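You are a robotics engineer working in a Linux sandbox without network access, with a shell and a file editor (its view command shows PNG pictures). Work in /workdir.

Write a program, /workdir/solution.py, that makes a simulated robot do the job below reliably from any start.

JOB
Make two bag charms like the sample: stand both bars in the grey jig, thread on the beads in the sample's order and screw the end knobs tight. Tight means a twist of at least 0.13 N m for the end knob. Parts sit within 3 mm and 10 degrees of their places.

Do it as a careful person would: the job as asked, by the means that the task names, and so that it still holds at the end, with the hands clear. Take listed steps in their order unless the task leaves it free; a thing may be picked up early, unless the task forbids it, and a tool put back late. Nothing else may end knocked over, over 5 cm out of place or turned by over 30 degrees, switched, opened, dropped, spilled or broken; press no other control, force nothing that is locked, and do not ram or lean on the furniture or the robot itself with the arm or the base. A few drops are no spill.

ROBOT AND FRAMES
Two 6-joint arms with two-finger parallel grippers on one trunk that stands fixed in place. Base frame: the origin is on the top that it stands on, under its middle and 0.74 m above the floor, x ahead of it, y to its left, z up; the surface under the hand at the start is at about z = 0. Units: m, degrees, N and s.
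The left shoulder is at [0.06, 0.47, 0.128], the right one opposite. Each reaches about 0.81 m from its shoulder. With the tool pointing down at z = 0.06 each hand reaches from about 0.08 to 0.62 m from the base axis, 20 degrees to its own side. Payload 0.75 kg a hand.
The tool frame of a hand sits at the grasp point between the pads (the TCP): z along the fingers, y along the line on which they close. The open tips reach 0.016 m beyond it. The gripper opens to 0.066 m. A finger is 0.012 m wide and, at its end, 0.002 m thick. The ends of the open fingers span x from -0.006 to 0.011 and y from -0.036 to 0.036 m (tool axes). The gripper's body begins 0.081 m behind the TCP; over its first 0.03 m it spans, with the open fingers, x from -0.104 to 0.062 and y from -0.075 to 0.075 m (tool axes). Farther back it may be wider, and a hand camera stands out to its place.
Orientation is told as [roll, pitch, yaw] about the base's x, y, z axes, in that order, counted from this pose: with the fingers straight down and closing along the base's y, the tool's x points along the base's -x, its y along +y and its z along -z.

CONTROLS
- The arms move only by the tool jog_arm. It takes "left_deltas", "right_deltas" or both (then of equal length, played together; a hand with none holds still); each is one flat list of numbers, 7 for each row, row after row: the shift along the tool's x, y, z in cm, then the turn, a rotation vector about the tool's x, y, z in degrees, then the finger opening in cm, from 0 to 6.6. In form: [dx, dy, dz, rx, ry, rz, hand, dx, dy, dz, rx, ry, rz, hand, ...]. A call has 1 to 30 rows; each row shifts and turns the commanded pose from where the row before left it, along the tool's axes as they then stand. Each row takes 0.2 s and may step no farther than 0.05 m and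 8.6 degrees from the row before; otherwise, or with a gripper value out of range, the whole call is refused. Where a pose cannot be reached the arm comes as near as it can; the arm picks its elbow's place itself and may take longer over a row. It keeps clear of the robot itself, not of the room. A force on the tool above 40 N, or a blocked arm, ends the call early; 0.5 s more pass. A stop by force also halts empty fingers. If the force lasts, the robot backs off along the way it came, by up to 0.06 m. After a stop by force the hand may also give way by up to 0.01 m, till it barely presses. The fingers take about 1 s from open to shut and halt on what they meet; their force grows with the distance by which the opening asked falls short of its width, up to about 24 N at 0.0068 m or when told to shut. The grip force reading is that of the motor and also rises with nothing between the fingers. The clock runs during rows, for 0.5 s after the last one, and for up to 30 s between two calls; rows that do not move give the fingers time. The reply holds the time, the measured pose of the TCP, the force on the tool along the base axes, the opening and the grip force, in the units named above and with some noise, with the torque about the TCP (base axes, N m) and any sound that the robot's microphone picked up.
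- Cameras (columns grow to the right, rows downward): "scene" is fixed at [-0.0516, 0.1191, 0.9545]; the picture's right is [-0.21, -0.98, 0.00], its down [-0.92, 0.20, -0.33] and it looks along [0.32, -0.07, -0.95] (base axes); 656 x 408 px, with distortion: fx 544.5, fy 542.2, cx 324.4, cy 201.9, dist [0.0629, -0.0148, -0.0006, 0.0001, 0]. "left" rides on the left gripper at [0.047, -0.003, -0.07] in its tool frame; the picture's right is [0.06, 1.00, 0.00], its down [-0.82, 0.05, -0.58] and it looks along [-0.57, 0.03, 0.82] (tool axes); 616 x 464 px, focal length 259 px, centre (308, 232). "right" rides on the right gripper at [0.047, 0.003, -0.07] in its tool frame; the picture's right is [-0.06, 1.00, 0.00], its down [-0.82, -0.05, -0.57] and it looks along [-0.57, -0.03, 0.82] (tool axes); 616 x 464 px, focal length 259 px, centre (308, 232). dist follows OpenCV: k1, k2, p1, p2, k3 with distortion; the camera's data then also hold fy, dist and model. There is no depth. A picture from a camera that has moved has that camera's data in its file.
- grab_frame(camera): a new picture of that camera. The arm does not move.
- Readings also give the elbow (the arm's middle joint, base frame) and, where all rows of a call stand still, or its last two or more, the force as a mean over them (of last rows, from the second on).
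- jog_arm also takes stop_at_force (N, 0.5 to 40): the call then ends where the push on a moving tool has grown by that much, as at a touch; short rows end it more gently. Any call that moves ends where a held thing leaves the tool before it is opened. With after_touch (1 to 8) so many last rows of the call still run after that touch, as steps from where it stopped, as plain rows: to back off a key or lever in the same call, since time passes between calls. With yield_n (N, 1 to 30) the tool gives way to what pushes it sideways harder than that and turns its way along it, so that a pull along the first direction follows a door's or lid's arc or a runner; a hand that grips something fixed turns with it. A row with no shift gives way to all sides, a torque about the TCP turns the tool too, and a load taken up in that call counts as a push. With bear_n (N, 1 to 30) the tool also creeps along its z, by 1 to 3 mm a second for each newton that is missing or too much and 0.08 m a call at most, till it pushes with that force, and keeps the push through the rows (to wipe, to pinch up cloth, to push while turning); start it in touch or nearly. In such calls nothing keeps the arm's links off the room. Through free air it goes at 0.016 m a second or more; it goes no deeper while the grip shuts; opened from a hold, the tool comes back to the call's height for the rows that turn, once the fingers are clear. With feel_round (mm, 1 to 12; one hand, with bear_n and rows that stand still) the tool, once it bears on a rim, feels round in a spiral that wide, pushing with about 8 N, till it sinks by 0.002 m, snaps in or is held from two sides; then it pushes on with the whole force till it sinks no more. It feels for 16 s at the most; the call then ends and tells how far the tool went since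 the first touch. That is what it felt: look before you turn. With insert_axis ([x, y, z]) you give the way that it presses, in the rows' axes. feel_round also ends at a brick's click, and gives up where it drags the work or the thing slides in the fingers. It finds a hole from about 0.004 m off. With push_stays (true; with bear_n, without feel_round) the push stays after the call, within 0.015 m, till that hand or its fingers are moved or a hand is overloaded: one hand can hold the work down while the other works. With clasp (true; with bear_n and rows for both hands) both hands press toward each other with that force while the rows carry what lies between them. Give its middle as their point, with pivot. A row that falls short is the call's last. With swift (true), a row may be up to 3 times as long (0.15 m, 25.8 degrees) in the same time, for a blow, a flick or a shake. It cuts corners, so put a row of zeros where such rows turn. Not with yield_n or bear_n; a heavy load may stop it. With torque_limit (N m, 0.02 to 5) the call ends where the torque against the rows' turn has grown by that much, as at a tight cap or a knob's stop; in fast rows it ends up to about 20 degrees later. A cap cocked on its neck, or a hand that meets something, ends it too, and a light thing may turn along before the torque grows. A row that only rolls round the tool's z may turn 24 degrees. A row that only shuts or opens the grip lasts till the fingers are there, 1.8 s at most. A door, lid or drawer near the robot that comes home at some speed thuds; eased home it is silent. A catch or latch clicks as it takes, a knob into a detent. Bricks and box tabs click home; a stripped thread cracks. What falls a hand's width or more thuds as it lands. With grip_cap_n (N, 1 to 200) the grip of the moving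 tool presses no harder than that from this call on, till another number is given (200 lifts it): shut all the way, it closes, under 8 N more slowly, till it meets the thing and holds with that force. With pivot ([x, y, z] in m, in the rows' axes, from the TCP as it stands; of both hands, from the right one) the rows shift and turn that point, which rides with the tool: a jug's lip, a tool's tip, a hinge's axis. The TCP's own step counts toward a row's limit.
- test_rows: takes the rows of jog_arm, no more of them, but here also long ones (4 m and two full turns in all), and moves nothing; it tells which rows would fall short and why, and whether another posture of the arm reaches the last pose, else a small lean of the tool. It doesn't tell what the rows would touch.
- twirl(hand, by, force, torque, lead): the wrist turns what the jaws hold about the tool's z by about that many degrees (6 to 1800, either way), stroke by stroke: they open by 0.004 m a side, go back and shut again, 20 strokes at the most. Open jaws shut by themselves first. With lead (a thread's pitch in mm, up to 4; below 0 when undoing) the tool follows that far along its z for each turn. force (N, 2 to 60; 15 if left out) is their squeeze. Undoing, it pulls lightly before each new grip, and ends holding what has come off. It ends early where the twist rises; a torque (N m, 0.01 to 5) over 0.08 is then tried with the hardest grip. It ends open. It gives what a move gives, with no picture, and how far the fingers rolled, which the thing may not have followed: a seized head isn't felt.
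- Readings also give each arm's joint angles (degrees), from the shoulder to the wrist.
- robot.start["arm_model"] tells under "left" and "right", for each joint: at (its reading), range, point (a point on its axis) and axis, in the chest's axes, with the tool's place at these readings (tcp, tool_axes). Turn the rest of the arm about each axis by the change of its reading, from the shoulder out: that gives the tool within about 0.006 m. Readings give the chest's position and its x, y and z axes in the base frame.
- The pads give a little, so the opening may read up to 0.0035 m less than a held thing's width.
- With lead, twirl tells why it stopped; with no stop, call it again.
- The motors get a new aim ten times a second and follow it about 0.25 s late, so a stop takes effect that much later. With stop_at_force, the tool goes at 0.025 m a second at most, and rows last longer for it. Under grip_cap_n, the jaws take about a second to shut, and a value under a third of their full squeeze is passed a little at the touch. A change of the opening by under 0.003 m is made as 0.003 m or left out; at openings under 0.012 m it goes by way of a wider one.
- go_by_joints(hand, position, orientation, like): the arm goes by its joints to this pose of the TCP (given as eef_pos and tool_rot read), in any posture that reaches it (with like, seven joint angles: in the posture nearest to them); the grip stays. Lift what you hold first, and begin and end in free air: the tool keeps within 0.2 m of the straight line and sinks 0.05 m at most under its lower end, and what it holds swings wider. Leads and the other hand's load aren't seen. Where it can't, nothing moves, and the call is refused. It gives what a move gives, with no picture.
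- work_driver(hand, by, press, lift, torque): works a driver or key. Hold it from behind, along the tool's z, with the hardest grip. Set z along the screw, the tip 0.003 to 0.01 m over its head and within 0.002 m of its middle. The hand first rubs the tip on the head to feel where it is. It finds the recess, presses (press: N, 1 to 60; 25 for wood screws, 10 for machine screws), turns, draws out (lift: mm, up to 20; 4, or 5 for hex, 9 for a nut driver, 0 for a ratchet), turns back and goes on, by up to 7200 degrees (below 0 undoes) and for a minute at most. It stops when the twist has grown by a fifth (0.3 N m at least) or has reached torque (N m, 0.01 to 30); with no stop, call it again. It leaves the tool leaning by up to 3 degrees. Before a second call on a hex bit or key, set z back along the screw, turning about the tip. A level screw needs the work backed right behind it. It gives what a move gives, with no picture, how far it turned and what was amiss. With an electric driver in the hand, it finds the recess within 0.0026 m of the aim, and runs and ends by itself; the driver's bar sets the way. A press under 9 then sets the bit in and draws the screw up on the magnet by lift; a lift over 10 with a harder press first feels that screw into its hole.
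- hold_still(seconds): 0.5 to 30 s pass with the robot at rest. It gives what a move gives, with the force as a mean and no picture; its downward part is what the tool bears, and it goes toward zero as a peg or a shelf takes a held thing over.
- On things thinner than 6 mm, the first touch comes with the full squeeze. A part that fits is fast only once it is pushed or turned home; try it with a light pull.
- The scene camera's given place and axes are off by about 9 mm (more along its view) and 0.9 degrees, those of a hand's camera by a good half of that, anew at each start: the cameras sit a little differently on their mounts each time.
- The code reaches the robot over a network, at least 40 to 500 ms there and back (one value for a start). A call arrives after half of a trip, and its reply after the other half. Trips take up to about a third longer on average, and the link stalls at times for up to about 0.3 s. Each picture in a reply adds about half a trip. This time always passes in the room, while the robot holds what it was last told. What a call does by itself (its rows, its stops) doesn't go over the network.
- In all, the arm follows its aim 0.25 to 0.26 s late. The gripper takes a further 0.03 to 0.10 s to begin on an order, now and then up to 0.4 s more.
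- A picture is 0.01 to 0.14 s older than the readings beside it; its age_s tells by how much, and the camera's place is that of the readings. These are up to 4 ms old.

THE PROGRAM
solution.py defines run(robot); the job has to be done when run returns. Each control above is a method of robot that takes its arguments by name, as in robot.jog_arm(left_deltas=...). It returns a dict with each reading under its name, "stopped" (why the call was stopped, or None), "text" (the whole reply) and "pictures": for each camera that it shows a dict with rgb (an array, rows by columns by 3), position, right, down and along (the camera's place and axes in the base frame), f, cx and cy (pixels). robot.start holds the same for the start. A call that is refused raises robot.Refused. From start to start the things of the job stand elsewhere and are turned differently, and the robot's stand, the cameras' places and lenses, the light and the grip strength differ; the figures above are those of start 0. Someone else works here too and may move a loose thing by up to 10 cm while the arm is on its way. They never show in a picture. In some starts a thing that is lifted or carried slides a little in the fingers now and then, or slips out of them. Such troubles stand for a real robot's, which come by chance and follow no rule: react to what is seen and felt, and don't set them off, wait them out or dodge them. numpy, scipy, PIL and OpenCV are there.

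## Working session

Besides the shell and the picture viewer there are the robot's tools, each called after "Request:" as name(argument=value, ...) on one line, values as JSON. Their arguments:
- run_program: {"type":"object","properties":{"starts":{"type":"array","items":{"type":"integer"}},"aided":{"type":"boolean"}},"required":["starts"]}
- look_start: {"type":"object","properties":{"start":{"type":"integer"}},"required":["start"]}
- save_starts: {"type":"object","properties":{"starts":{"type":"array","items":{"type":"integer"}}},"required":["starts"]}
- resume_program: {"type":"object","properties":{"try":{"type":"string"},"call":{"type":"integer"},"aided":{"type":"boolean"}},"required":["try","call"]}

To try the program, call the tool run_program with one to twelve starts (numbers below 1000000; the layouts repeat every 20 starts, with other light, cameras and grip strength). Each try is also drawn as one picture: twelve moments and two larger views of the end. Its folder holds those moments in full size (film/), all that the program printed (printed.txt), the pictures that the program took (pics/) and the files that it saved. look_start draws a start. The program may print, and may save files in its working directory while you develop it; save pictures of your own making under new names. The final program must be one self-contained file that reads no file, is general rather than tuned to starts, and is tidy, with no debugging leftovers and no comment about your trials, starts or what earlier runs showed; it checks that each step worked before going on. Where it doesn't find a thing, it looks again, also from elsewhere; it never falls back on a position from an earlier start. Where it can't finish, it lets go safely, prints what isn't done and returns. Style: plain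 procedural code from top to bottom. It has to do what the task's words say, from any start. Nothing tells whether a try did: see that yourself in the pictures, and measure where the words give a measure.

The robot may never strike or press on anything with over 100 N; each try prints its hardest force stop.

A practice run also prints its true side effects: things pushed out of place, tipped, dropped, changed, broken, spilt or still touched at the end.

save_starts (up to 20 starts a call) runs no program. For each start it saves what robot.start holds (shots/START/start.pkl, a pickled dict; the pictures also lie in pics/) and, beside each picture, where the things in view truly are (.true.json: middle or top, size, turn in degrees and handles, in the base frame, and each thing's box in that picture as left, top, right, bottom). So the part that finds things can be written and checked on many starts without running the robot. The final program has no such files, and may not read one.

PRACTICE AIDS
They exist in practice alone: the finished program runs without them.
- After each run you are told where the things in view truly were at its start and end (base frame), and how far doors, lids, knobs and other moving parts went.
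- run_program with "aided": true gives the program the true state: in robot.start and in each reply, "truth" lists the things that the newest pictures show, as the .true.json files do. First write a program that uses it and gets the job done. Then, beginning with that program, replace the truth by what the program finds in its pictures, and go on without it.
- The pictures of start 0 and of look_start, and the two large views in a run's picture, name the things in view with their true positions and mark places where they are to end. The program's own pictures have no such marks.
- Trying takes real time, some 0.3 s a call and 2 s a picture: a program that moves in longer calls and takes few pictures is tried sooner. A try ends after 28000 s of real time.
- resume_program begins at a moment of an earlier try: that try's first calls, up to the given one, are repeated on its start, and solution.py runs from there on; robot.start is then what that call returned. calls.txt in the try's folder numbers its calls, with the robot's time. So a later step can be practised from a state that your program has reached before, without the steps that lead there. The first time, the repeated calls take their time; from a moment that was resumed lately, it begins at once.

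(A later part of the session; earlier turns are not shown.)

Request:
run_program(starts=[112,113,114,115,116,117,118,119])

```text
start 112: the program ran to its end; ended at 1176 s after 848 calls; force stops 0; side effects: none; picture: runs/077_start112/film.png
truly, at the start (base frame, m): beading jig middle [0.159, -0.142, 0.012], turned -95.0 degrees; charm bar middle [0.302, -0.057, 0.055], turned -73.0 degrees; teal bead middle [0.246, 0.192, 0.011], turned 72.0 degrees; white bead middle [0.221, 0.109, 0.009], turned 72.0 degrees; pink bead middle [0.159, 0.219, 0.012], turned 72.0 degrees; yellow bead middle [0.133, 0.137, 0.009], turned 72.0 degrees; blue bead middle [0.146, 0.178, 0.011], turned 72.0 degrees; charm bar middle [0.317, -0.105, 0.055], turned -73.0 degrees; teal bead middle [0.216, 0.246, 0.011], turned 72.0 degrees; white bead middle [0.19, 0.164, 0.009], turned 72.0 degrees; pink bead middle [0.177, 0.123, 0.012], turned 72.0 degrees; yellow bead middle [0.172, 0.26, 0.009], turned 72.0 degrees; blue bead middle [0.234, 0.151, 0.011], turned 72.0 degrees; end knob middle [0.247, -0.172, 0.008], turned 104.0 degrees; end knob middle [0.2, -0.29, 0.008], turned 171.0 degrees; bar holder middle [0.309, -0.081, 0.011], turned -73.0 degrees
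truly, at the end (base frame, m): beading jig middle [0.159, -0.142, 0.012], turned -95.0 degrees; charm bar middle [0.162, -0.107, 0.057], turned -98.0 degrees; teal bead middle [0.162, -0.106, 0.04], turned 106.0 degrees; white bead middle [0.156, -0.177, 0.052], turned 117.0 degrees; pink bead middle [0.163, -0.106, 0.065], turned 32.0 degrees; yellow bead middle [0.157, -0.176, 0.078], turned 109.0 degrees; blue bead middle [0.156, -0.176, 0.089], turned 77.0 degrees; charm bar middle [0.156, -0.176, 0.057], turned -97.0 degrees; teal bead middle [0.156, -0.177, 0.04], turned 89.0 degrees; white bead middle [0.163, -0.107, 0.052], turned 28.0 degrees; pink bead middle [0.156, -0.176, 0.065], turned 109.0 degrees; yellow bead middle [0.162, -0.106, 0.078], turned 51.0 degrees; blue bead middle [0.163, -0.106, 0.089], turned 39.0 degrees; end knob middle [0.156, -0.176, 0.104], turned 68.0 degrees; end knob middle [0.162, -0.107, 0.104], turned 25.0 degrees; rack side middle [0.312, -0.455, 0.085], turned -90.0 degrees
Charm 1 is done.
Charm 2 is done.

start 113: the program ran to its end; ended at 1344 s after 862 calls; force stops 0; side effects: none; picture: runs/077_start113/film.png
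truly, at the start (base frame, m): beading jig middle [0.245, -0.017, 0.012], turned 177.0 degrees; charm bar middle [0.352, -0.183, 0.055], turned -66.0 degrees; teal bead middle [0.289, 0.223, 0.011], turned 127.0 degrees; white bead middle [0.34, 0.155, 0.009], turned 127.0 degrees; pink bead middle [0.215, 0.168, 0.012], turned 127.0 degrees; yellow bead middle [0.267, 0.099, 0.009], turned 127.0 degrees; blue bead middle [0.241, 0.134, 0.011], turned 127.0 degrees; charm bar middle [0.372, -0.228, 0.055], turned -66.0 degrees; teal bead middle [0.226, 0.23, 0.011], turned 127.0 degrees; white bead middle [0.278, 0.161, 0.009], turned 127.0 degrees; pink bead middle [0.304, 0.127, 0.012], turned 127.0 degrees; yellow bead middle [0.189, 0.202, 0.009], turned 127.0 degrees; blue bead middle [0.315, 0.189, 0.011], turned 127.0 degrees; end knob middle [0.161, -0.094, 0.008], turned 157.0 degrees; end knob middle [0.261, -0.288, 0.008], turned 169.0 degrees; sample charm middle [0.395, -0.066, 0.075], turned -119.0 degrees
truly, at the end (base frame, m): beading jig middle [0.245, -0.017, 0.012], turned 176.0 degrees; charm bar middle [0.21, -0.015, 0.057], turned -4.0 degrees; teal bead middle [0.211, -0.015, 0.04], turned 88.0 degrees; white bead middle [0.21, -0.014, 0.052], turned 72.0 degrees; pink bead middle [0.21, -0.015, 0.065], turned 151.0 degrees; yellow bead middle [0.21, -0.015, 0.078], turned 72.0 degrees; blue bead middle [0.28, -0.02, 0.089], turned 98.0 degrees; charm bar middle [0.28, -0.019, 0.057], turned -6.0 degrees; teal bead middle [0.28, -0.019, 0.04], turned 105.0 degrees; white bead middle [0.28, -0.018, 0.052], turned 94.0 degrees; pink bead middle [0.28, -0.019, 0.065], turned 140.0 degrees; yellow bead middle [0.28, -0.019, 0.078], turned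 99.0 degrees; blue bead middle [0.21, -0.014, 0.089], turned 93.0 degrees; end knob middle [0.28, -0.019, 0.104], turned -48.0 degrees; end knob middle [0.21, -0.015, 0.104], turned 176.0 degrees; rack side middle [0.312, -0.455, 0.085], turned -90.0 degrees
Charm 1 is done.
Charm 2 is done.

start 114: the program ran to its end; ended at 1177 s after 815 calls; force stops 0; side effects: none; picture: runs/077_start114/film.png
truly, at the start (base frame, m): beading jig middle [0.168, -0.04, 0.012], turned -30.0 degrees; charm bar middle [0.224, -0.158, 0.055], turned -57.0 degrees; teal bead middle [0.46, 0.189, 0.011], turned 85.0 degrees; white bead middle [0.452, 0.104, 0.009], turned 85.0 degrees; pink bead middle [0.368, 0.198, 0.012], turned 85.0 degrees; yellow bead middle [0.36, 0.112, 0.009], turned 85.0 degrees; blue bead middle [0.364, 0.155, 0.011], turned 85.0 degrees; charm bar middle [0.251, -0.2, 0.055], turned -57.0 degrees; teal bead middle [0.418, 0.236, 0.011], turned 85.0 degrees; white bead middle [0.41, 0.151, 0.009], turned 85.0 degrees; pink bead middle [0.406, 0.108, 0.012], turned 85.0 degrees; yellow bead middle [0.372, 0.24, 0.009], turned 85.0 degrees; blue bead middle [0.456, 0.146, 0.011], turned 85.0 degrees; end knob middle [0.383, -0.103, 0.008], turned 164.0 degrees; end knob middle [0.306, -0.315, 0.008], turned 171.0 degrees; sample charm middle [0.469, -0.054, 0.075], turned -124.0 degrees
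truly, at the end (base frame, m): beading jig middle [0.168, -0.04, 0.012], turned -30.0 degrees; charm bar middle [0.138, -0.022, 0.057], turned 147.0 degrees; teal bead middle [0.138, -0.022, 0.04], turned 42.0 degrees; white bead middle [0.199, -0.057, 0.052], turned 72.0 degrees; pink bead middle [0.198, -0.058, 0.065], turned 63.0 degrees; yellow bead middle [0.137, -0.023, 0.078], turned 48.0 degrees; blue bead middle [0.138, -0.023, 0.089], turned 19.0 degrees; charm bar middle [0.198, -0.057, 0.057], turned -33.0 degrees; teal bead middle [0.198, -0.057, 0.04], turned 91.0 degrees; white bead middle [0.137, -0.022, 0.052], turned 55.0 degrees; pink bead middle [0.138, -0.022, 0.065], turned 34.0 degrees; yellow bead middle [0.199, -0.057, 0.078], turned 36.0 degrees; blue bead middle [0.198, -0.057, 0.089], turned 44.0 degrees; end knob middle [0.198, -0.057, 0.104], turned -36.0 degrees; end knob middle [0.138, -0.022, 0.104], turned -76.0 degrees; rack side middle [0.312, -0.455, 0.085], turned -90.0 degrees
Charm 1 is done.
Charm 2 is done.

start 115: the program ran to its end; ended at 1092 s after 787 calls; force stops 0; side effects: none; picture: runs/077_start115/film.png
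truly, at the start (base frame, m): beading jig middle [0.206, -0.055, 0.012], turned -160.0 degrees; charm bar middle [0.175, -0.171, 0.055], turned -122.0 degrees; teal bead middle [0.246, 0.179, 0.011], turned 117.0 degrees; white bead middle [0.285, 0.102, 0.009], turned 117.0 degrees; pink bead middle [0.164, 0.137, 0.012], turned 117.0 degrees; yellow bead middle [0.203, 0.061, 0.009], turned 117.0 degrees; blue bead middle [0.183, 0.099, 0.011], turned 117.0 degrees; charm bar middle [0.148, -0.214, 0.055], turned -122.0 degrees; teal bead middle [0.185, 0.196, 0.011], turned 117.0 degrees; white bead middle [0.224, 0.12, 0.009], turned 117.0 degrees; pink bead middle [0.244, 0.081, 0.012], turned 117.0 degrees; yellow bead middle [0.144, 0.176, 0.009], turned 117.0 degrees; blue bead middle [0.265, 0.141, 0.011], turned 117.0 degrees; end knob middle [0.246, -0.198, 0.008], turned -50.0 degrees; end knob middle [0.326, -0.271, 0.008], turned 51.0 degrees; sample charm middle [0.402, -0.021, 0.075], turned -126.0 degrees
truly, at the end (base frame, m): beading jig middle [0.206, -0.055, 0.012], turned -160.0 degrees; charm bar middle [0.239, -0.043, 0.057], turned -162.0 degrees; teal bead middle [0.239, -0.043, 0.04], turned 78.0 degrees; white bead middle [0.239, -0.042, 0.052], turned 87.0 degrees; pink bead middle [0.239, -0.043, 0.065], turned 88.0 degrees; yellow bead middle [0.239, -0.042, 0.078], turned -109.0 degrees; blue bead middle [0.239, -0.043, 0.089], turned 106.0 degrees; charm bar middle [0.173, -0.067, 0.057], turned -162.0 degrees; teal bead middle [0.173, -0.067, 0.04], turned 96.0 degrees; white bead middle [0.173, -0.067, 0.052], turned 125.0 degrees; pink bead middle [0.173, -0.067, 0.065], turned 34.0 degrees; yellow bead middle [0.173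, -0.067, 0.078], turned 95.0 degrees; blue bead middle [0.173, -0.067, 0.089], turned 58.0 degrees; end knob middle [0.173, -0.067, 0.104], turned -81.0 degrees; end knob middle [0.239, -0.043, 0.104], turned 50.0 degrees; rack side middle [0.312, -0.455, 0.085], turned -90.0 degrees
Charm 1 is done.
Charm 2 is done.

start 116: the program ran to its end; ended at 702 s after 537 calls; force stops 0; side effects: none; picture: runs/077_start116/film.png
truly, at the start (base frame, m): beading jig middle [0.165, -0.053, 0.012], turned 26.0 degrees; teal bead middle [0.248, 0.149, 0.011], turned 58.0 degrees; white bead middle [0.203, 0.076, 0.009], turned 58.0 degrees; pink bead middle [0.17, 0.197, 0.012], turned 58.0 degrees; yellow bead middle [0.125, 0.125, 0.009], turned 58.0 degrees; blue bead middle [0.148, 0.161, 0.011], turned 58.0 degrees; charm bar middle [0.139, -0.204, 0.055], turned -101.0 degrees; teal bead middle [0.232, 0.21, 0.011], turned 58.0 degrees; white bead middle [0.187, 0.137, 0.009], turned 58.0 degrees; pink bead middle [0.164, 0.1, 0.012], turned 58.0 degrees; yellow bead middle [0.193, 0.234, 0.009], turned 58.0 degrees; blue bead middle [0.226, 0.112, 0.011], turned 58.0 degrees; end knob middle [0.247, -0.163, 0.008], turned 55.0 degrees; end knob middle [0.248, -0.292, 0.008], turned -85.0 degrees; sample charm middle [0.409, -0.093, 0.075], turned -59.0 degrees; purple bead middle [0.271, 0.185, 0.011], turned 58.0 degrees
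truly, at the end (base frame, m): beading jig middle [0.165, -0.053, 0.012], turned 26.0 degrees; charm bar middle [0.197, -0.038, 0.057], turned -154.0 degrees; teal bead middle [0.182, -0.042, 0.032], turned 4.0 degrees; white bead middle [0.256, 0.103, 0.018], turned -17.0 degrees; pink bead middle [0.204, 0.193, 0.015], turned 160.0 degrees; yellow bead middle [0.133, -0.069, 0.078], turned 60.0 degrees; blue bead middle [0.133, -0.068, 0.089], turned 64.0 degrees; charm bar middle [0.133, -0.068, 0.057], turned -155.0 degrees; teal bead middle [0.133, -0.069, 0.04], turned 93.0 degrees; white bead middle [0.133, -0.069, 0.052], turned 94.0 degrees; pink bead middle [0.133, -0.068, 0.065], turned 51.0 degrees; yellow bead middle [0.247, 0.17, 0.011], turned -102.0 degrees; blue bead middle [0.339, 0.141, 0.007], turned 32.0 degrees; end knob middle [0.247, -0.163, 0.008], turned 55.0 degrees; end knob middle [0.248, -0.292, 0.008], turned -85.0 degrees; rack side middle [0.262, -0.455, 0.085], turned -90.0 degrees
Trying again, as a teal bead has not got onto its bar.
Trying again, as a teal bead has slipped out of the left hand.
Trying again, as a teal bead has not got onto its bar.
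Trying again, as a teal bead has not got onto its bar.
Trying again, as no teal bead is to be seen within reach.
Stopped, as no teal bead is to be seen within reach.
Charm 1 is not done: it has no tight knob.
Charm 2 is not done: it lacks beads, it has no tight knob.

start 117: the program ran to its end; ended at 1019 s after 797 calls; force stops 0; side effects: none; picture: runs/077_start117/film.png
truly, at the start (base frame, m): beading jig middle [0.201, -0.018, 0.012], turned -175.0 degrees; charm bar middle [0.275, -0.114, 0.055], turned -73.0 degrees; teal bead middle [0.357, 0.29, 0.011], turned 113.0 degrees; white bead middle [0.391, 0.211, 0.009], turned 113.0 degrees; pink bead middle [0.272, 0.253, 0.012], turned 113.0 degrees; yellow bead middle [0.306, 0.174, 0.009], turned 113.0 degrees; blue bead middle [0.289, 0.214, 0.011], turned 113.0 degrees; charm bar middle [0.29, -0.161, 0.055], turned -73.0 degrees; teal bead middle [0.298, 0.311, 0.011], turned 113.0 degrees; white bead middle [0.332, 0.232, 0.009], turned 113.0 degrees; pink bead middle [0.349, 0.192, 0.012], turned 113.0 degrees; yellow bead middle [0.255, 0.293, 0.009], turned 113.0 degrees; blue bead middle [0.374, 0.25, 0.011], turned 113.0 degrees; end knob middle [0.383, -0.102, 0.008], turned 97.0 degrees; end knob middle [0.211, -0.131, 0.008], turned 79.0 degrees; rack side middle [0.312, -0.475, 0.085], turned -90.0 degrees
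truly, at the end (base frame, m): beading jig middle [0.201, -0.018, 0.012], turned -175.0 degrees; charm bar middle [0.236, -0.015, 0.057], turned -178.0 degrees; teal bead middle [0.167, -0.021, 0.04], turned 51.0 degrees; white bead middle [0.166, -0.022, 0.052], turned 51.0 degrees; pink bead middle [0.235, -0.016, 0.065], turned 83.0 degrees; yellow bead middle [0.166, -0.021, 0.078], turned 74.0 degrees; blue bead middle [0.235, -0.015, 0.089], turned 72.0 degrees; charm bar middle [0.166, -0.021, 0.057], turned -177.0 degrees; teal bead middle [0.235, -0.014, 0.04], turned 98.0 degrees; white bead middle [0.235, -0.015, 0.052], turned 72.0 degrees; pink bead middle [0.167, -0.022, 0.065], turned 70.0 degrees; yellow bead middle [0.235, -0.015, 0.078], turned 65.0 degrees; blue bead middle [0.166, -0.021, 0.089], turned 25.0 degrees; end knob middle [0.236, -0.015, 0.104], turned 172.0 degrees; end knob middle [0.166, -0.021, 0.104], turned 73.0 degrees; rack side middle [0.312, -0.405, 0.085], turned -90.0 degrees
Charm 1 is done.
Charm 2 is done.

start 118: the program ran to its end; ended at 1070 s after 789 calls; force stops 0; side effects: none; picture: runs/077_start118/film.png
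truly, at the start (base frame, m): beading jig middle [0.291, -0.018, 0.012], turned -105.0 degrees; charm bar middle [0.308, -0.186, 0.055], turned -78.0 degrees; teal bead middle [0.27, 0.211, 0.011], turned 67.0 degrees; white bead middle [0.237, 0.131, 0.009], turned 67.0 degrees; pink bead middle [0.185, 0.246, 0.012], turned 67.0 degrees; yellow bead middle [0.152, 0.167, 0.009], turned 67.0 degrees; blue bead middle [0.169, 0.206, 0.011], turned 67.0 degrees; charm bar middle [0.319, -0.235, 0.055], turned -78.0 degrees; teal bead middle [0.244, 0.268, 0.011], turned 67.0 degrees; white bead middle [0.211, 0.189, 0.009], turned 67.0 degrees; pink bead middle [0.194, 0.149, 0.012], turned 67.0 degrees; yellow bead middle [0.202, 0.286, 0.009], turned 67.0 degrees; blue bead middle [0.253, 0.171, 0.011], turned 67.0 degrees; end knob middle [0.173, -0.094, 0.008], turned -87.0 degrees; end knob middle [0.036, -0.264, 0.008], turned -16.0 degrees; rack side middle [0.262, -0.455, 0.085], turned -90.0 degrees
truly, at the end (base frame, m): beading jig middle [0.291, -0.018, 0.012], turned -105.0 degrees; charm bar middle [0.3, 0.016, 0.057], turned -107.0 degrees; teal bead middle [0.301, 0.016, 0.04], turned 65.0 degrees; white bead middle [0.283, -0.052, 0.052], turned 101.0 degrees; pink bead middle [0.282, -0.052, 0.065], turned 61.0 degrees; yellow bead middle [0.301, 0.016, 0.078], turned 144.0 degrees; blue bead middle [0.3, 0.015, 0.089], turned 48.0 degrees; charm bar middle [0.282, -0.051, 0.057], turned -107.0 degrees; teal bead middle [0.282, -0.052, 0.04], turned 45.0 degrees; white bead middle [0.301, 0.016, 0.052], turned -51.0 degrees; pink bead middle [0.301, 0.016, 0.065], turned 55.0 degrees; yellow bead middle [0.282, -0.052, 0.078], turned 32.0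 degrees; blue bead middle [0.282, -0.052, 0.089], turned 106.0 degrees; end knob middle [0.3, 0.016, 0.104], turned -178.0 degrees; end knob middle [0.282, -0.051, 0.104], turned -115.0 degrees; rack side middle [0.262, -0.455, 0.085], turned -90.0 degrees
Charm 1 is done.
Charm 2 is done.

start 119: the program ran to its end; ended at 1161 s after 863 calls; force stops 0; side effects: none; picture: runs/077_start119/film.png
truly, at the start (base frame, m): beading jig middle [0.237, -0.041, 0.012], turned 122.0 degrees; charm bar middle [0.246, -0.213, 0.055], turned -98.0 degrees; teal bead middle [0.245, 0.196, 0.011], turned 88.0 degrees; white bead middle [0.242, 0.11, 0.009], turned 88.0 degrees; pink bead middle [0.153, 0.199, 0.012], turned 88.0 degrees; yellow bead middle [0.151, 0.113, 0.009], turned 88.0 degrees; blue bead middle [0.152, 0.156, 0.011], turned 88.0 degrees; charm bar middle [0.239, -0.263, 0.055], turned -98.0 degrees; teal bead middle [0.2, 0.24, 0.011], turned 88.0 degrees; white bead middle [0.198, 0.154, 0.009], turned 88.0 degrees; pink bead middle [0.197, 0.111, 0.012], turned 88.0 degrees; yellow bead middle [0.154, 0.241, 0.009], turned 88.0 degrees; blue bead middle [0.244, 0.153, 0.011], turned 88.0 degrees; end knob middle [0.288, -0.15, 0.008], turned -26.0 degrees; end knob middle [0.327, -0.283, 0.008], turned -123.0 degrees; sample charm middle [0.454, -0.013, 0.075], turned -98.0 degrees
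truly, at the end (base frame, m): beading jig middle [0.237, -0.041, 0.012], turned 122.0 degrees; charm bar middle [0.218, -0.011, 0.057], turned -61.0 degrees; teal bead middle [0.219, -0.011, 0.04], turned 78.0 degrees; white bead middle [0.255, -0.071, 0.052], turned 103.0 degrees; pink bead middle [0.219, -0.011, 0.065], turned 134.0 degrees; yellow bead middle [0.255, -0.071, 0.078], turned 77.0 degrees; blue bead middle [0.255, -0.07, 0.089], turned 86.0 degrees; charm bar middle [0.255, -0.07, 0.057], turned 120.0 degrees; teal bead middle [0.255, -0.071, 0.04], turned 82.0 degrees; white bead middle [0.219, -0.011, 0.052], turned 94.0 degrees; pink bead middle [0.256, -0.07, 0.065], turned 124.0 degrees; yellow bead middle [0.218, -0.011, 0.078], turned 73.0 degrees; blue bead middle [0.218, -0.011, 0.089], turned 62.0 degrees; end knob middle [0.255, -0.07, 0.104], turned -6.0 degrees; end knob middle [0.218, -0.011, 0.104], turned 122.0 degrees; rack side middle [0.312, -0.455, 0.085], turned -90.0 degrees
Charm 1 is done.
Charm 2 is done.
```

```bash
cd /workdir && for f in 11 25 27 28 29; do echo "--- e$f"; cat dev/e$f.py; done; for r in runs/06[2-9]* runs/07[0-2]*; do echo "== $r"; head -c 900 $r/printed.txt; done
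```

```text
--- e11

def rel(arm):
    T = arm.robot.r.grab_frame(camera='right').get('truth') or []
    near = {t['name'][:2]: t for t in T if np.linalg.norm((t['centre'] - tool_pose(arm)[:3, 3])[:2]) < 0.02}
    return round(wrap((near['en']['yaw'] - near['ch']['yaw']) * DEG) / DEG) if 'en' in near and 'ch' in near else None
def take(arm, tip, at, deeper=0, press=2):
    roll(arm, at * DEG - arm.joints[5])
    settle(arm, around_knob(arm, tip, -10 * MM - deeper * MM), 1.0 * MM, 8)
    r = set_grip(arm, 0)
    if press: move(arm, shifted(tool_pose(arm), -UP * press * MM))
    return r
def release(arm): relax(arm); set_grip(arm, opening_for('knob'))
def run(robot):
    robot = Proxy(robot)
    job = restore(robot, RUN, VIEW); arm = job.right; arm.grip = opening_for('knob'); arm.lead = np.zeros(6)
    k = int(np.argmin([np.linalg.norm(tip_of(job, j)[:2] - tool_pose(arm)[:2, 3]) for j in (0, 1)]))
    tip = tip_of(job, k)
    print('start', rel(arm))
    def back(): 
        take(arm, tip, 40); roll(arm, -80 * DEG, 10 * DEG); release(arm)
    back(); r = take(arm, tip, -50, press=0); print('grip', r['right_grip_force'])
    r = send_rows(arm, [np.zeros(6)]); j0 = arm.joints[5]; line = ''
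    for n in range(24):
        r = roll(arm, 5 * DEG, 5 * DEG)
        line += '%s:%.1f/%.2f ' % (rel(arm), 5 * (n + 1) - (arm.joints[5] - j0) / DEG, r['right_torque'][2])
    print(line); release(arm); print(rel(arm))
    for name, row, deeper, press, kw in (('base', 6, 0, 2, {}), ('nopress', 6, 0, 0, {}), ('slow', 2, 0, 0, {}), ('fast', 23, 0, 0, {}), ('swift', 25, 0, 0, {'swift': True}), ('swift60', 60, 0, 0, {'swift': True}), ('deep', 6, 3, 0, {}), ('deeper', 6, 10, 0, {}), ('high', 6, -2, 0, {})):
        back(); out = [rel(arm)]
        take(arm, tip, -40, deeper, press); roll(arm, 60 * DEG, 10 * DEG); release(arm); out.append(rel(arm))
        for n in range(3):
            take(arm, tip, -20, deeper, press)
            try: r = roll(arm, (46 if row < 24 else 2 * row if row < 40 else row) * DEG, row * DEG, **kw)
            except robot.Refused as e: out.append(str(e)[:60]); release(arm); break
            release(arm); out.append((rel(arm), r['right_torque'][2], *(['S'] if r['stopped'] else [])))
        print(name, out)
    back(); take(arm, tip, -40); r = control(arm, 'twirl', hand='right', by=150, force=40, torque=0.25); print('twirl', rel(arm), extra(r)[:300])
--- e25
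def profile(job, k, higher=0, press=2, first=2090):
    upright = threading_plan(job, job.right, k, "knob", plain_grip())
    arm = bring_out(job, job.left if upright is None else job.right); charm = job.charms[k]; T = arm.name + '_torque'
    tip = knob_on_bar(job, arm, k); DEV.aided = False
    step_through(arm, lambda rise: around_knob(arm, tip, rise - knob_depth(charm)), (12 * MM, 0))
    S = SimpleNamespace(last=None, total=0.0, N={})
    def track(expect=0):
        L = arm.robot.r.grab_frame(camera=arm.name).get('truth') or []
        S.N = n = {t['name'][:2]: t for t in L if np.linalg.norm((t['centre'] - tip)[:2]) < 0.02}
        if 'en' not in n or 'ch' not in n: S.total += expect; S.last = None if S.last is None else S.last - expect; return '?'
        r = n['en']['yaw'] - n['ch']['yaw']
        if S.last is not None: S.total += expect + wrap((S.last - r - expect) * DEG) / DEG
        S.last = r; return round(S.total)
    track(); out = []
    while S.total < first - 10:
        a = min(220, first - S.total); stroke(arm, charm, tip, 0, a * DEG, 15 * DEG); out.append('%s b%s' % (track(a), S.N.get('bl', {}).get('yaw', '')))
    print(arm.name, 'k', k, *out)
    out = []
    for n, (size, count) in enumerate([(4, 5)] * 6 + [(7, 5)] * 12):
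        roll(arm, wrap(n * 144 * DEG) / 2 - 15 * DEG - wrist_angle(arm)); settle(arm, around_knob(arm, tip, (higher - 10) * MM), 1.0 * MM, 8); set_grip(arm, 0)
        if press: move(arm, shifted(tool_pose(arm), -UP * press * MM))
        tq = []; j0 = wrist_angle(arm)
        for m in range(count): tq.append(roll(arm, size * DEG, size * DEG)[T][2])
        for m in range(3): tq.append(send_rows(arm, [np.zeros(6)])[T][2])
        relax(arm); set_grip(arm, SCREWING_OPENING)
        out.append('%s:%.0f,%.0f b%s' % (track(10), 1000 * np.mean(tq[2:5]), 1000 * np.mean(tq[5:]), S.N.get('bl', {}).get('yaw', '')))
    print(*out); lift(arm, 35 * MM)
def run(robot):
    robot = Proxy(robot)
    job = restore(robot, RUN, VIEW)
    for a in (job.left, job.right): a.lead = np.zeros(6)
    for c in job.charms: c.last_grip = None
    for k in (0, 1):
        load_bar(job, k, 'knob'); profile(job, k, *ARGS[k])
--- e27
def at_knob(job, k):
    upright = threading_plan(job, job.right, k, "knob", plain_grip())
    arm = bring_out(job, job.left if upright is None else job.right); charm = job.charms[k]; charm.turned = 40.
    tip = knob_on_bar(job, arm, k); DEV.aided = False
    step_through(arm, lambda rise: around_knob(arm, tip, rise - knob_depth(charm)), (12 * MM, 0))
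    return arm, tip
def near(arm, tip):
    L = arm.robot.r.grab_frame(camera=arm.name).get('truth') or []
    return {t['name'][:2]: t for t in L if np.linalg.norm((t['centre'] - tip)[:2]) < 0.02}

def rel(arm, tip):
    n = near(arm, tip)
    return round(wrap((n['en']['yaw'] - n['ch']['yaw']) * DEG) / DEG) if 'en' in n and 'ch' in n else None
def creep(arm, tip, level, count=50):
    T = arm.name + '_torque'; roll(arm, -wrist_angle(arm))
    settle(arm, around_knob(arm, tip, -10 * MM), 1.0 * MM, 8); set_grip(arm, 0); move(arm, shifted(tool_pose(arm), -UP * MM))
    roll(arm, np.sign(level) * 4 * DEG); a = rel(arm, tip); j0 = wrist_angle(arm); tq = []; t0 = DEV.t; est = level
    for n in range(count):
        step = float(np.clip((level - est) * 12, -0.6, 0.6))
        t = send_rows(arm, [np.array([0, 0, 0, 0, 0, step * DEG])] + [np.zeros(6)])[T][2]; tq.append(t); est += 0.5 * (t - est)
    b = rel(arm, tip); rolled = (wrist_angle(arm) - j0) / DEG; relax(arm); set_grip(arm, SCREWING_OPENING)
    return '%.2f: T%.3f rolled %.0f knob %s>%s %.0fs' % (level, np.mean(tq), rolled, a, b, DEV.t - t0)
def run(robot):
    robot = Proxy(robot)
    job = restore(robot, '056_start51', 112)
    for a in (job.left, job.right): a.lead = np.zeros(6); a.holding = None
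    for k in (1, 0):
        arm, tip = at_knob(job, k); print('k', k, ' | '.join(creep(arm, tip, level) for level in (0.05, 0.08, 0.11, -0.05, -0.08))); lift(arm, 35 * MM)
--- e28
def at_knob(job, k):
    upright = threading_plan(job, job.right, k, "knob", plain_grip())
    arm = bring_out(job, job.left if upright is None else job.right); charm = job.charms[k]; charm.turned = 40.
    tip = knob_on_bar(job, arm, k); DEV.aided = False
    step_through(arm, lambda rise: around_knob(arm, tip, rise - knob_depth(charm)), (12 * MM, 0))
    return arm, tip
def near(arm, tip):
    L = arm.robot.r.grab_frame(camera=arm.name).get('truth') or []
    return {t['name'][:2]: t for t in L if np.linalg.norm((t['centre'] - tip)[:2]) < 0.02}

def rel(arm, tip):
    n = near(arm, tip)
    return round(wrap((n['en']['yaw'] - n['ch']['yaw']) * DEG) / DEG) if 'en' in n and 'ch' in n else None

def take(arm, tip, at, press=0):
    roll(arm, at * DEG - wrist_angle(arm)); settle(arm, around_knob(arm, tip, -10 * MM), 1.0 * MM, 8); set_grip(arm, 0)
    if press: move(arm, shifted(tool_pose(arm), -UP * press * MM))
def release(arm): relax(arm); set_grip(arm, SCREWING_OPENING)
def run(robot):
    robot = Proxy(robot)
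    job = restore(robot, '056_start51', 112)
    for a in (job.left, job.right): a.lead = np.zeros(6); a.holding = None
    arm, tip = at_knob(job, 1); T = arm.name + '_torque'; r0 = rel(arm, tip); print('tight at', r0)
    for press in (-2, 3, 7, -2, 10):
        for n in range(6):
            take(arm, tip, 30 - 40 * (n % 2)); left = 60 - wrap((rel(arm, tip) - r0) * DEG) / DEG
            if left > 8: roll(arm, -min(left, 50) * DEG, 25 * DEG, swift=True)
            release(arm)
            if left <= 8: break
        take(arm, tip, -30, press); out = []; F = []
        for n in range(11):
            tq = [roll(arm, 2 * DEG, 2 * DEG)[T][2] for _ in range(3)]; F.append(arm.force[2])
            out.append('%s:%.0f' % (rel(arm, tip), 1000 * np.mean(tq)))
        print('press', press, 'Fz %.1f' % np.mean(F), *out); release(arm)
--- e29
def at_knob(job, k):
    upright = threading_plan(job, job.right, k, "knob", plain_grip())
    arm = bring_out(job, job.left if upright is None else job.right); charm = job.charms[k]; charm.turned = 40.
    tip = knob_on_bar(job, arm, k); DEV.aided = False
    step_through(arm, lambda rise: around_knob(arm, tip, rise - knob_depth(charm)), (12 * MM, 0))
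    return arm, tip
def near(arm, tip):
    L = arm.robot.r.grab_frame(camera=arm.name).get('truth') or []
    return {t['name'][:2]: t for t in L if np.linalg.norm((t['centre'] - tip)[:2]) < 0.02}

def rel(arm, tip):
    n = near(arm, tip)
    return round(wrap((n['en']['yaw'] - n['ch']['yaw']) * DEG) / DEG) if 'en' in n and 'ch' in n else None
def creep(arm, tip, level, count=50):
    T = arm.name + '_torque'; roll(arm, -wrist_angle(arm))
    settle(arm, around_knob(arm, tip, -10 * MM), 1.0 * MM, 8); set_grip(arm, 0); move(arm, shifted(tool_pose(arm), -UP * MM))
    roll(arm, np.sign(level) * 4 * DEG); a = rel(arm, tip); j0 = wrist_angle(arm); tq = []; t0 = DEV.t; est = level
    for n in range(count):
        step = float(np.clip((level - est) * 12, -0.6, 0.6))
        t = send_rows(arm, [np.array([0, 0, 0, 0, 0, step * DEG])] + [np.zeros(6)])[T][2]; tq.append(t); est += 0.5 * (t - est)
    b = rel(arm, tip); rolled = (wrist_angle(arm) - j0) / DEG; relax(arm); set_grip(arm, SCREWING_OPENING)
    return '%.2f: T%.3f rolled %.0f knob %s>%s %.0fs' % (level, np.mean(tq), rolled, a, b, DEV.t - t0)
def take(arm, tip, at, press=0):
    roll(arm, at * DEG - wrist_angle(arm)); settle(arm, around_knob(arm, tip, -10 * MM), 1.0 * MM, 8); set_grip(arm, 0)
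    if press: move(arm, shifted(tool_pose(arm), -UP * press * MM))
def release(arm): relax(arm); set_grip(arm, SCREWING_OPENING)

def run(robot):
    robot = Proxy(robot)
    job = restore(robot, '056_start51', 112)
    for a in (job.left, job.right): a.lead = np.zeros(6); a.holding = None
    for k in (1, 0):
        arm, tip = at_knob(job, k); T = arm.name + '_torque'; print('k', k, rel(arm, tip))
        for name, angle, row, kw in (('fast', 46, 23, {}), ('slow', 40, 1.4, {}), ('swift', 50, 25, {'swift': True}), ('slow', 40, 1.4, {})):
            out = []
            for n in range(12):
                take(arm, tip, (n * 72 + 90) % 180 - 90 - angle / 2, 1); t = roll(arm, angle * DEG, row * DEG, **kw)[T][2]; release(arm)
                out.append('%s/%.0f' % (rel(arm, tip), t * 100))
            print(name, *out, '|', creep(arm, tip, -0.08, 25))
        lift(arm, 35 * MM)
== runs/062_start51
left as left by the program -68
grip 28.7 undone to 26 in 2
0.03:-30(-29) 0.04:T16(-44) 0.05:T12(-53) 0.06:T18(-59) 0.07:-29(-68) 0.08:T6(-70) 0.09:-29(-77) 0.1:-29(-82) 0.11:T26(-88) 0.12:-29(-93) 0.13:-29(-97) 0.14:-29(-100)
quick -100/0.19 -99/0.14 -101/0.15 -101/0.18 -100/0.13 -102/0.06 -101/0.07 -102/0.15
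swift -103/0.11 -102/0.11 -103/0.19 -104/0.04 -103/0.13 -103/0.11 -103/0.06 -105/0.15
== runs/063_start51
left as left -105 {'pi': ([0.204, 0.067, 0.065], 77.0, 0), 'bl': ([0.204, 0.067, 0.089], 3.0, 0), 'ch': ([0.204, 0.066, 0.057], -36.0, 0), 'te': ([0.204, 0.067, 0.04], 100.0, 0), 'wh': ([0.204, 0.067, 0.052], 52.0, 0), 'ye': ([0.204, 0.067, 0.078], -4.0, 0), 'en': ([0.204, 0.066, 0.104], -141.0, 0)}
5:-142.0,-38.0/0.4/0.12/w14.1 10:-142.0,-38.0/0.8/0.13/w13.9 15:-143.0,-38.0/1.0/0.14/w13.8 20:-143.0,-38.0/0.6/0.12/w13.8 25:-143.0,-38.0/0.8/0.11/w13.8 30:-143.0,-38.0/1.1/0.14/w13.9 35:-144.0,-39.0/1.1/0.14/w14.1 40:-144.0,-39.0/1.3/0.15/w14.1 45:-144.0,-39.0/1.1/0.12/w14.1 50:-144.0,-38.0/0.8/0.08/w14.1 55:-144.0,-38.0/0.7/0.09/w14.1 60:-144.0,-38.0/0.7/0.08/w13.8 65:-145.0,-38.0/0.7/0.11/w13.6 70:-145.0,-38.0/1.1/0.09/w13.6 75:-145.0,-38.0/0.9/0.15/w13.8 80:-145.0,-38.0/1.2/0.16/w13.8 85:-146.0,-39.0/1.2/0.20/w13.8 90:-146.0,-39.0/0.9/0.19/w13.8 95:-145.0,-38.0/0.7/0.13/w13.4 100:-145.0,== runs/064_start51
right k 0 [217, 435, 653, 871, 1091, 1311, 1530, 1748, 1968, 2089]
2108:13,30 b 2127:57,50 b 2144:93,120 b 2150:130,140 b 2155:160,183 b 2154:133,167 b 2160:140,107 b 2161:130,167 b 2160:107,117 b 2161:137,113 b 2161:123,110 b 2161:137,123 b 2160:167,187 b 2161:110,157 b
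left k 1 [218, 438, 656, 876, 1095, 1314, 1534, 1754, 1974, 2089]
2108:20,3 b 2127:30,37 b 2145:70,87 b 2146:120,140 b 2150:143,180 b 2150:127,117 b 2150:103,73 b 2151:133,110 b 2150:110,107 b 2151:113,117 b 2150:150,157 b 2150:107,117 b 2152:173,153 b 2151:110,160 b
== runs/065_start51
right k 0 [219, 441, 660, 879, 1098, 1316, 1534, 1754, 1973, 2088]
2107:33,13 b48.0 2125:57,20 b45.0 2144:73,40 b43.0 2158:107,67 b41.0 2170:133,100 b40.0 2177:193,120 b38.0 2199:80,140 b34.0 2201:147,137 b35.0 2202:120,113 b33.0 2203:120,63 b33.0 2205:140,107 b31.0 2206:123,113 b31.0 2208:140,150 b31.0 2232:27,37 b27.0 2233:110,130 b29.0 2233:153,120 b26.0 2234:140,143 b26.0 2234:137,140 b28.0
left k 1 [218, 438, 658, 876, 1096, 1315, 1535, 1754, 1974, 2090]
2108:7,13 b47.0 2128:-7,0 b45.0 2146:37,57 b42.0 2163:97,67 b40.0 2174:130,53 b37.0 2181:120,97 b34.0 2185:123,80 b32.0 2188:63,37 b30.0 2191:103,93 b29.0 2194:113,67 b27.0 2198:123,90 b26.0 2199:80,17 b26.0 2202:107,93 b23.0 2204:113,47 b24.0 2207:130,113 b21.0 2208:107,97 b19.0 2210:153,103 b19.0 2211:97,67 b18.0
== runs/066_start51
right k 0 219 b50.0 439 b50.0 656 b50.0 875 b50.0 1094 b50.0 1313 b52.0 1531 b51.0 1750 b50.0 1971 b51.0 2088 b50.0
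2106:27,27 b49.0 2126:33,53 b47.0 2144:87,60 b46.0 2157:90,43 b43.0 2170:153,100 b42.0 2178:153,103 b39.0 2182:140,100 b36.0 2183:83,33 b38.0 2187:133,120 b34.0 2189:120,97 b35.0 2192:140,123 b33.0 2194:100,63 b30.0 2195:157,70 b31.0 2197:163,130 b29.0 2199:137,117 b28.0 2201:157,133 b29.0 2203:137,130 b26.0 2205:140,123 b26.0
left k 1 218 b 438 b 657 b 879 b 1098 b 1317 b 1535 b 1755 b 1974 b 2089 b
2107:27,17 b 2127:40,0 b 2143:77,90 b 2150:197,187 b 2150:143,120 b 2150:120,107 b 2150:153,67 b 2151:93,67 b 2150:37,27 b 2151:93,147 b 2151:40,17 b 2151:140,113 b 2150:117,110 b 2151:147,170 b 2151:130,157 b 2151:83,90 b 2151:140,90 b 2151:133,127 b
== runs/067_start51
k 1 solution.py:1902: RuntimeWarning: Mean of empty slice
  print('rise %.1f bar %.0f-%.0f kept %d' % (np.ptp(rows[:, 0]), np.nanmin(ch), np.nanmax(ch), keep.sum()), 'en bl ye pi wh te - bar:', np.nanmean(rows[keep, 2:] - rows[keep, 1:2], axis=0).round(2))
rise 9.1 bar 59-68 kept 51 en bl ye pi wh te - bar: [ 46.94    nan  21.24   8.24  -4.76 -16.76]
k 0 rise 5.1 bar 57-62 kept 42 en bl ye pi wh te - bar: [ 46.93  32.24  21.1    8.1   -4.88 -16.88]
== runs/068_start51
k 1 rise 10.5 bar 60-70 kept 51 en bl ye pi wh te - bar: [ 46.94  32.49  21.02   8.08  -4.88 -16.78]
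k 0 rise 3.0 bar 57-60 kept 15 en bl ye pi wh te - bar: [ 47.    32.47  21.     8.07  -4.93 -16.87]
== runs/069_start51
k 1 0.05: T0.048 rolled 2 knob -30>-31 51s | 0.08: T0.078 rolled 2 knob -30>-30 51s | 0.11: T0.089 rolled 11 knob -30>-31 52s | -0.05: T-0.049 rolled -1 knob -31>-30 51s | -0.08: T-0.080 rolled -1 knob -30>-30 51s
k 0 0.05: T0.050 rolled 1 knob 31>30 51s | 0.08: T0.070 rolled 5 knob 30>30 51s | 0.11: T0.101 rolled 5 knob 29>27 51s | -0.05: T-0.045 rolled -4 knob 27>28 51s | -0.08: T-0.067 rolled -8 knob 29>37 51s
== runs/070_start51
k 1 0.05: T0.047 rolled 2 knob -77>-78 51s | 0.08: T0.072 rolled 4 knob -78>-79 51s | 0.11: T0.080 rolled 17 knob -79>-84 51s | -0.05: T-0.047 rolled -2 knob -84>-83 51s | -0.08: T-0.068 rolled -7 knob -84>-76 51s
k 0 0.05: T0.050 rolled 1 knob 2>2 51s | 0.08: T0.080 rolled 1 knob 2>2 51s | 0.11: T0.107 rolled 3 knob 2>1 51s | -0.05: T-0.043 rolled -5 knob 2>4 51s | -0.08: T-0.066 rolled -9 knob 4>10 51s
== runs/071_start51
tight at -30
press -2 Fz -3.6 26:20 20:-3 15:20 8:20 3:-7 -4:10 -9:-7 -15:40 -20:90 -26:107 -28:160
press 3 Fz 10.4 23:27 18:10 13:43 7:-33 2:37 -4:10 -10:-23 -15:33 -20:77 -25:127 -26:123
press 7 Fz 13.8 23:47 18:43 14:40 7:27 2:47 -4:20 -10:33 -15:33 -19:80 -23:97 -23:97
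press -2 Fz -2.8 27:-3 21:10 15:3 9:10 3:0 -3:7 -9:3 -14:43 -19:67 -25:113 -28:170
press 10 Fz 14.9 24:23 18:17 12:57 7:17 1:10 -4:20 -10:30 -16:43 -20:97 -24:100 -25:123
== runs/072_start51
k 1 -76
fast -77/19 -78/2 -78/9 -78/12 -80/15 -80/12 -80/-2 -80/11 -81/12 -81/20 -81/11 -82/14 | -0.08: T-0.060 rolled -5 knob -81>-79 27s
slow -80/6 -83/22 -84/12 -85/8 -88/15 -88/9 -89/3 -90/12 -92/13 -93/16 -94/-3 -94/2 | -0.08: T-0.070 rolled -4 knob -94>-91 27s
swift -91/6 -92/3 -92/11 -92/15 -92/15 -92/7 -92/16 -93/6 -93/16 -94/12 -93/10 -93/2 | -0.08: T-0.067 rolled -4 knob -93>-90 26s
slow -91/3 -92/11 -93/8 -95/13 -95/12 -96/-1 -97/13 -99/16 -99/17 -99/12 -101/13 -102/9 | -0.08: T-0.067 rolled -4 knob -101>-98 27s
k 0 2
fast 2/12 2/13 2/11 2/12 2/12 2/9 2/11 2/11 1/16 2/16 1/8 1/10 | -0.08: T-0.059 rolled -5 knob 2>3 27s
slow 3/13 3/10 2/12 2/18 1/17 1/9 1/12 -1/15 -1/14 0/17 -1/13 -2/15 | -0.08: T-0.065 rolled -4 knob -1>0 27s
swift 1/4 1/12 0/11 0/16 0/-2 0/9 0/11 0/9 0/15 -4/1 -5/15 -4/16 | -0.08: T-0.056 rolled -6 knob -4>-2 27s
slow -3/17 -3/1 -4/6 -3/14 -4/4 -4/17 -4/12 -5
```

View /workdir/runs/077_start116/film.png

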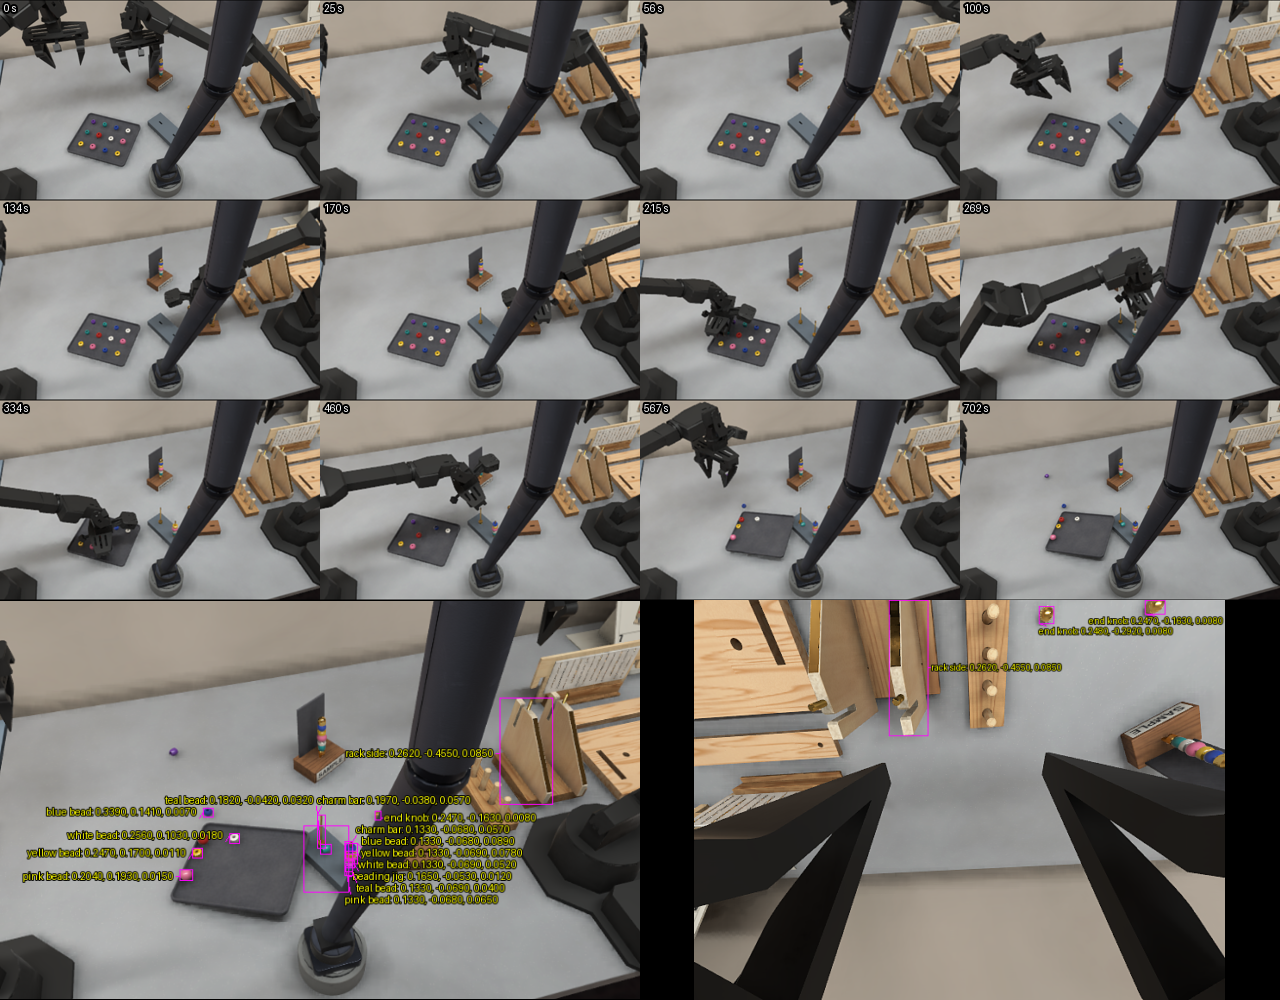

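```bash
cd /workdir && ls runs/077_start116/pics | grep png | tr '\n' ' ' | cut -c1-2500; echo; grep -n grab_frame runs/077_start116/calls.txt | awk '{printf "%s:%s ", $1,$2}' | sed 's/[0-9]*:\([0-9]*:\)/\1/g' | cut -c1-2000; cat runs/077_start116/pics/$(ls runs/077_start116/pics | grep json | tail -1)
```

```text
000_left.png 000_right.png 000_scene.png 004_right.png 007_right.png 009_right.png 012_right.png 014_right.png 017_right.png 019_right.png 022_right.png 024_right.png 027_right.png 029_right.png 032_right.png 034_right.png 037_right.png 039_right.png 042_right.png 046_left.png 049_left.png 051_left.png 054_left.png 056_left.png 059_left.png 061_left.png 064_left.png 066_left.png 069_left.png 071_left.png 074_left.png 078_right.png 080_right.png 093_right.png 096_right.png 109_right.png 112_right.png 114_right.png 127_right.png 130_right.png 144_right.png 148_left.png 150_left.png 154_left.png 157_left.png 161_left.png 179_left.png 181_left.png 183_left.png 186_left.png 189_left.png 192_left.png 208_left.png 210_left.png 212_left.png 215_left.png 218_left.png 222_left.png 235_left.png 238_left.png 240_left.png 243_left.png 246_left.png 249_left.png 264_left.png 266_left.png 268_left.png 272_left.png 275_left.png 278_left.png 294_left.png 296_left.png 298_left.png 301_left.png 303_left.png 306_left.png 314_left.png 318_left.png 320_left.png 322_left.png 325_left.png 327_left.png 330_left.png 336_left.png 338_left.png 340_left.png 343_left.png 345_left.png 348_left.png 351_left.png 353_left.png 368_left.png 379_left.png 389_left.png 400_left.png 412_left.png 424_left.png 435_left.png 449_left.png 467_left.png 472_left.png 474_left.png 476_left.png 479_left.png 482_left.png 488_left.png 493_left.png 495_left.png 497_left.png 499_left.png 501_left.png 503_left.png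 505_left.png 507_left.png 509_left.png 511_left.png 515_right.png 517_right.png 519_right.png 521_right.png 523_right.png 525_right.png 527_right.png 529_right.png 531_right.png 533_right.png 539_left.png 541_left.png 543_left.png 545_left.png 547_left.png 549_left.png 551_left.png 553_left.png 555_left.png 557_left.png 561_right.png 563_right.png 565_right.png 567_right.png 569_right.png 571_right.png 573_right.png 575_right.png 577_right.png 579_right.png 

3:5.8 5:12.3 7:15.1 9:18.0 11:22.6 13:25.3 15:29.2 17:31.7 19:34.9 21:37.9 23:40.6 25:49.4 27:52.9 29:56.0 31:58.5 33:63.4 36:72.0 38:78.5 40:81.8 42:84.0 44:87.1 46:91.3 48:94.5 50:100.4 52:103.3 54:105.9 56:108.4 58:117.0 61:126.8 63:128.5 74:141.5 77:144.0 89:156.4 91:160.6 93:162.3 105:176.4 108:178.9 120:199.1 123:210.7 125:212.6 128:215.0 131:218.3 135:224.4 151:240.8 153:244.0 155:245.9 158:248.4 161:251.2 163:254.7 178:269.9 180:272.9 182:274.8 185:277.2 188:280.2 191:284.3 204:297.3 206:300.5 208:302.3 211:304.7 214:307.5 217:311.9 231:326.3 233:329.5 235:331.4 238:333.8 241:336.6 244:341.3 259:356.6 261:360.0 263:362.0 266:364.5 268:365.9 271:368.8 278:378.8 282:384.0 284:385.9 286:388.4 288:392.5 290:394.4 293:396.9 299:406.1 301:407.8 303:410.1 305:414.4 307:416.0 310:418.4 313:421.2 315:424.3 329:438.2 340:449.1 350:458.7 360:468.5 372:480.2 383:491.1 394:501.9 407:514.6 425:533.0 429:538.3 431:542.1 433:544.1 436:546.5 439:553.9 445:562.0 449:567.3 451:569.0 453:571.3 455:574.0 457:576.2 459:579.6 461:582.0 463:584.5 465:586.7 467:589.9 470:599.7 472:602.2 474:604.5 476:607.7 478:611.6 480:613.9 482:617.0 484:619.8 486:622.1 488:625.4 493:635.5 495:637.4 497:639.9 499:642.6 501:645.0 503:648.3 505:650.8 507:653.4 509:655.5 511:658.7 514:668.4 516:670.5 518:672.8 520:676.0 522:679.9 524:682.2 526:685.3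 528:688.1 530:690.4 532:693.5 
{"position": [0.1109, -0.2779, 0.2781], "right": [-0.9335, 0.3543, -0.0561], "down": [0.2961, 0.8495, 0.4366], "along": [0.2023, 0.391, -0.8979], "f": 259.2, "cx": 308.0, "cy": 232.0, "age_s": 0.028}
```

```bash
cd /workdir && cat > mont.py <<'E'
import sys, cv2, numpy as np, glob
run, ncols, scale = sys.argv[1], int(sys.argv[2]), float(sys.argv[3])
ims=[]
for n in sys.argv[4:]:
    f=glob.glob(f'runs/{run}/pics/{int(n):03d}_*.png')[0]
    im=cv2.resize(cv2.imread(f),None,fx=scale,fy=scale,interpolation=cv2.INTER_AREA)
    cv2.putText(im,n,(4,16),0,0.55,(0,255,255),1); ims.append(im)
while len(ims)%ncols: ims.append(ims[0]*0)
cv2.imwrite('v/a.png',np.vstack([np.hstack(ims[i:i+ncols]) for i in range(0,len(ims),ncols)]))
E
python mont.py 077_start116 4 0.62 296 298 301 303 306 314 318 320 322 325 327 330 336 338 340 343
```

```text
(no output)
```

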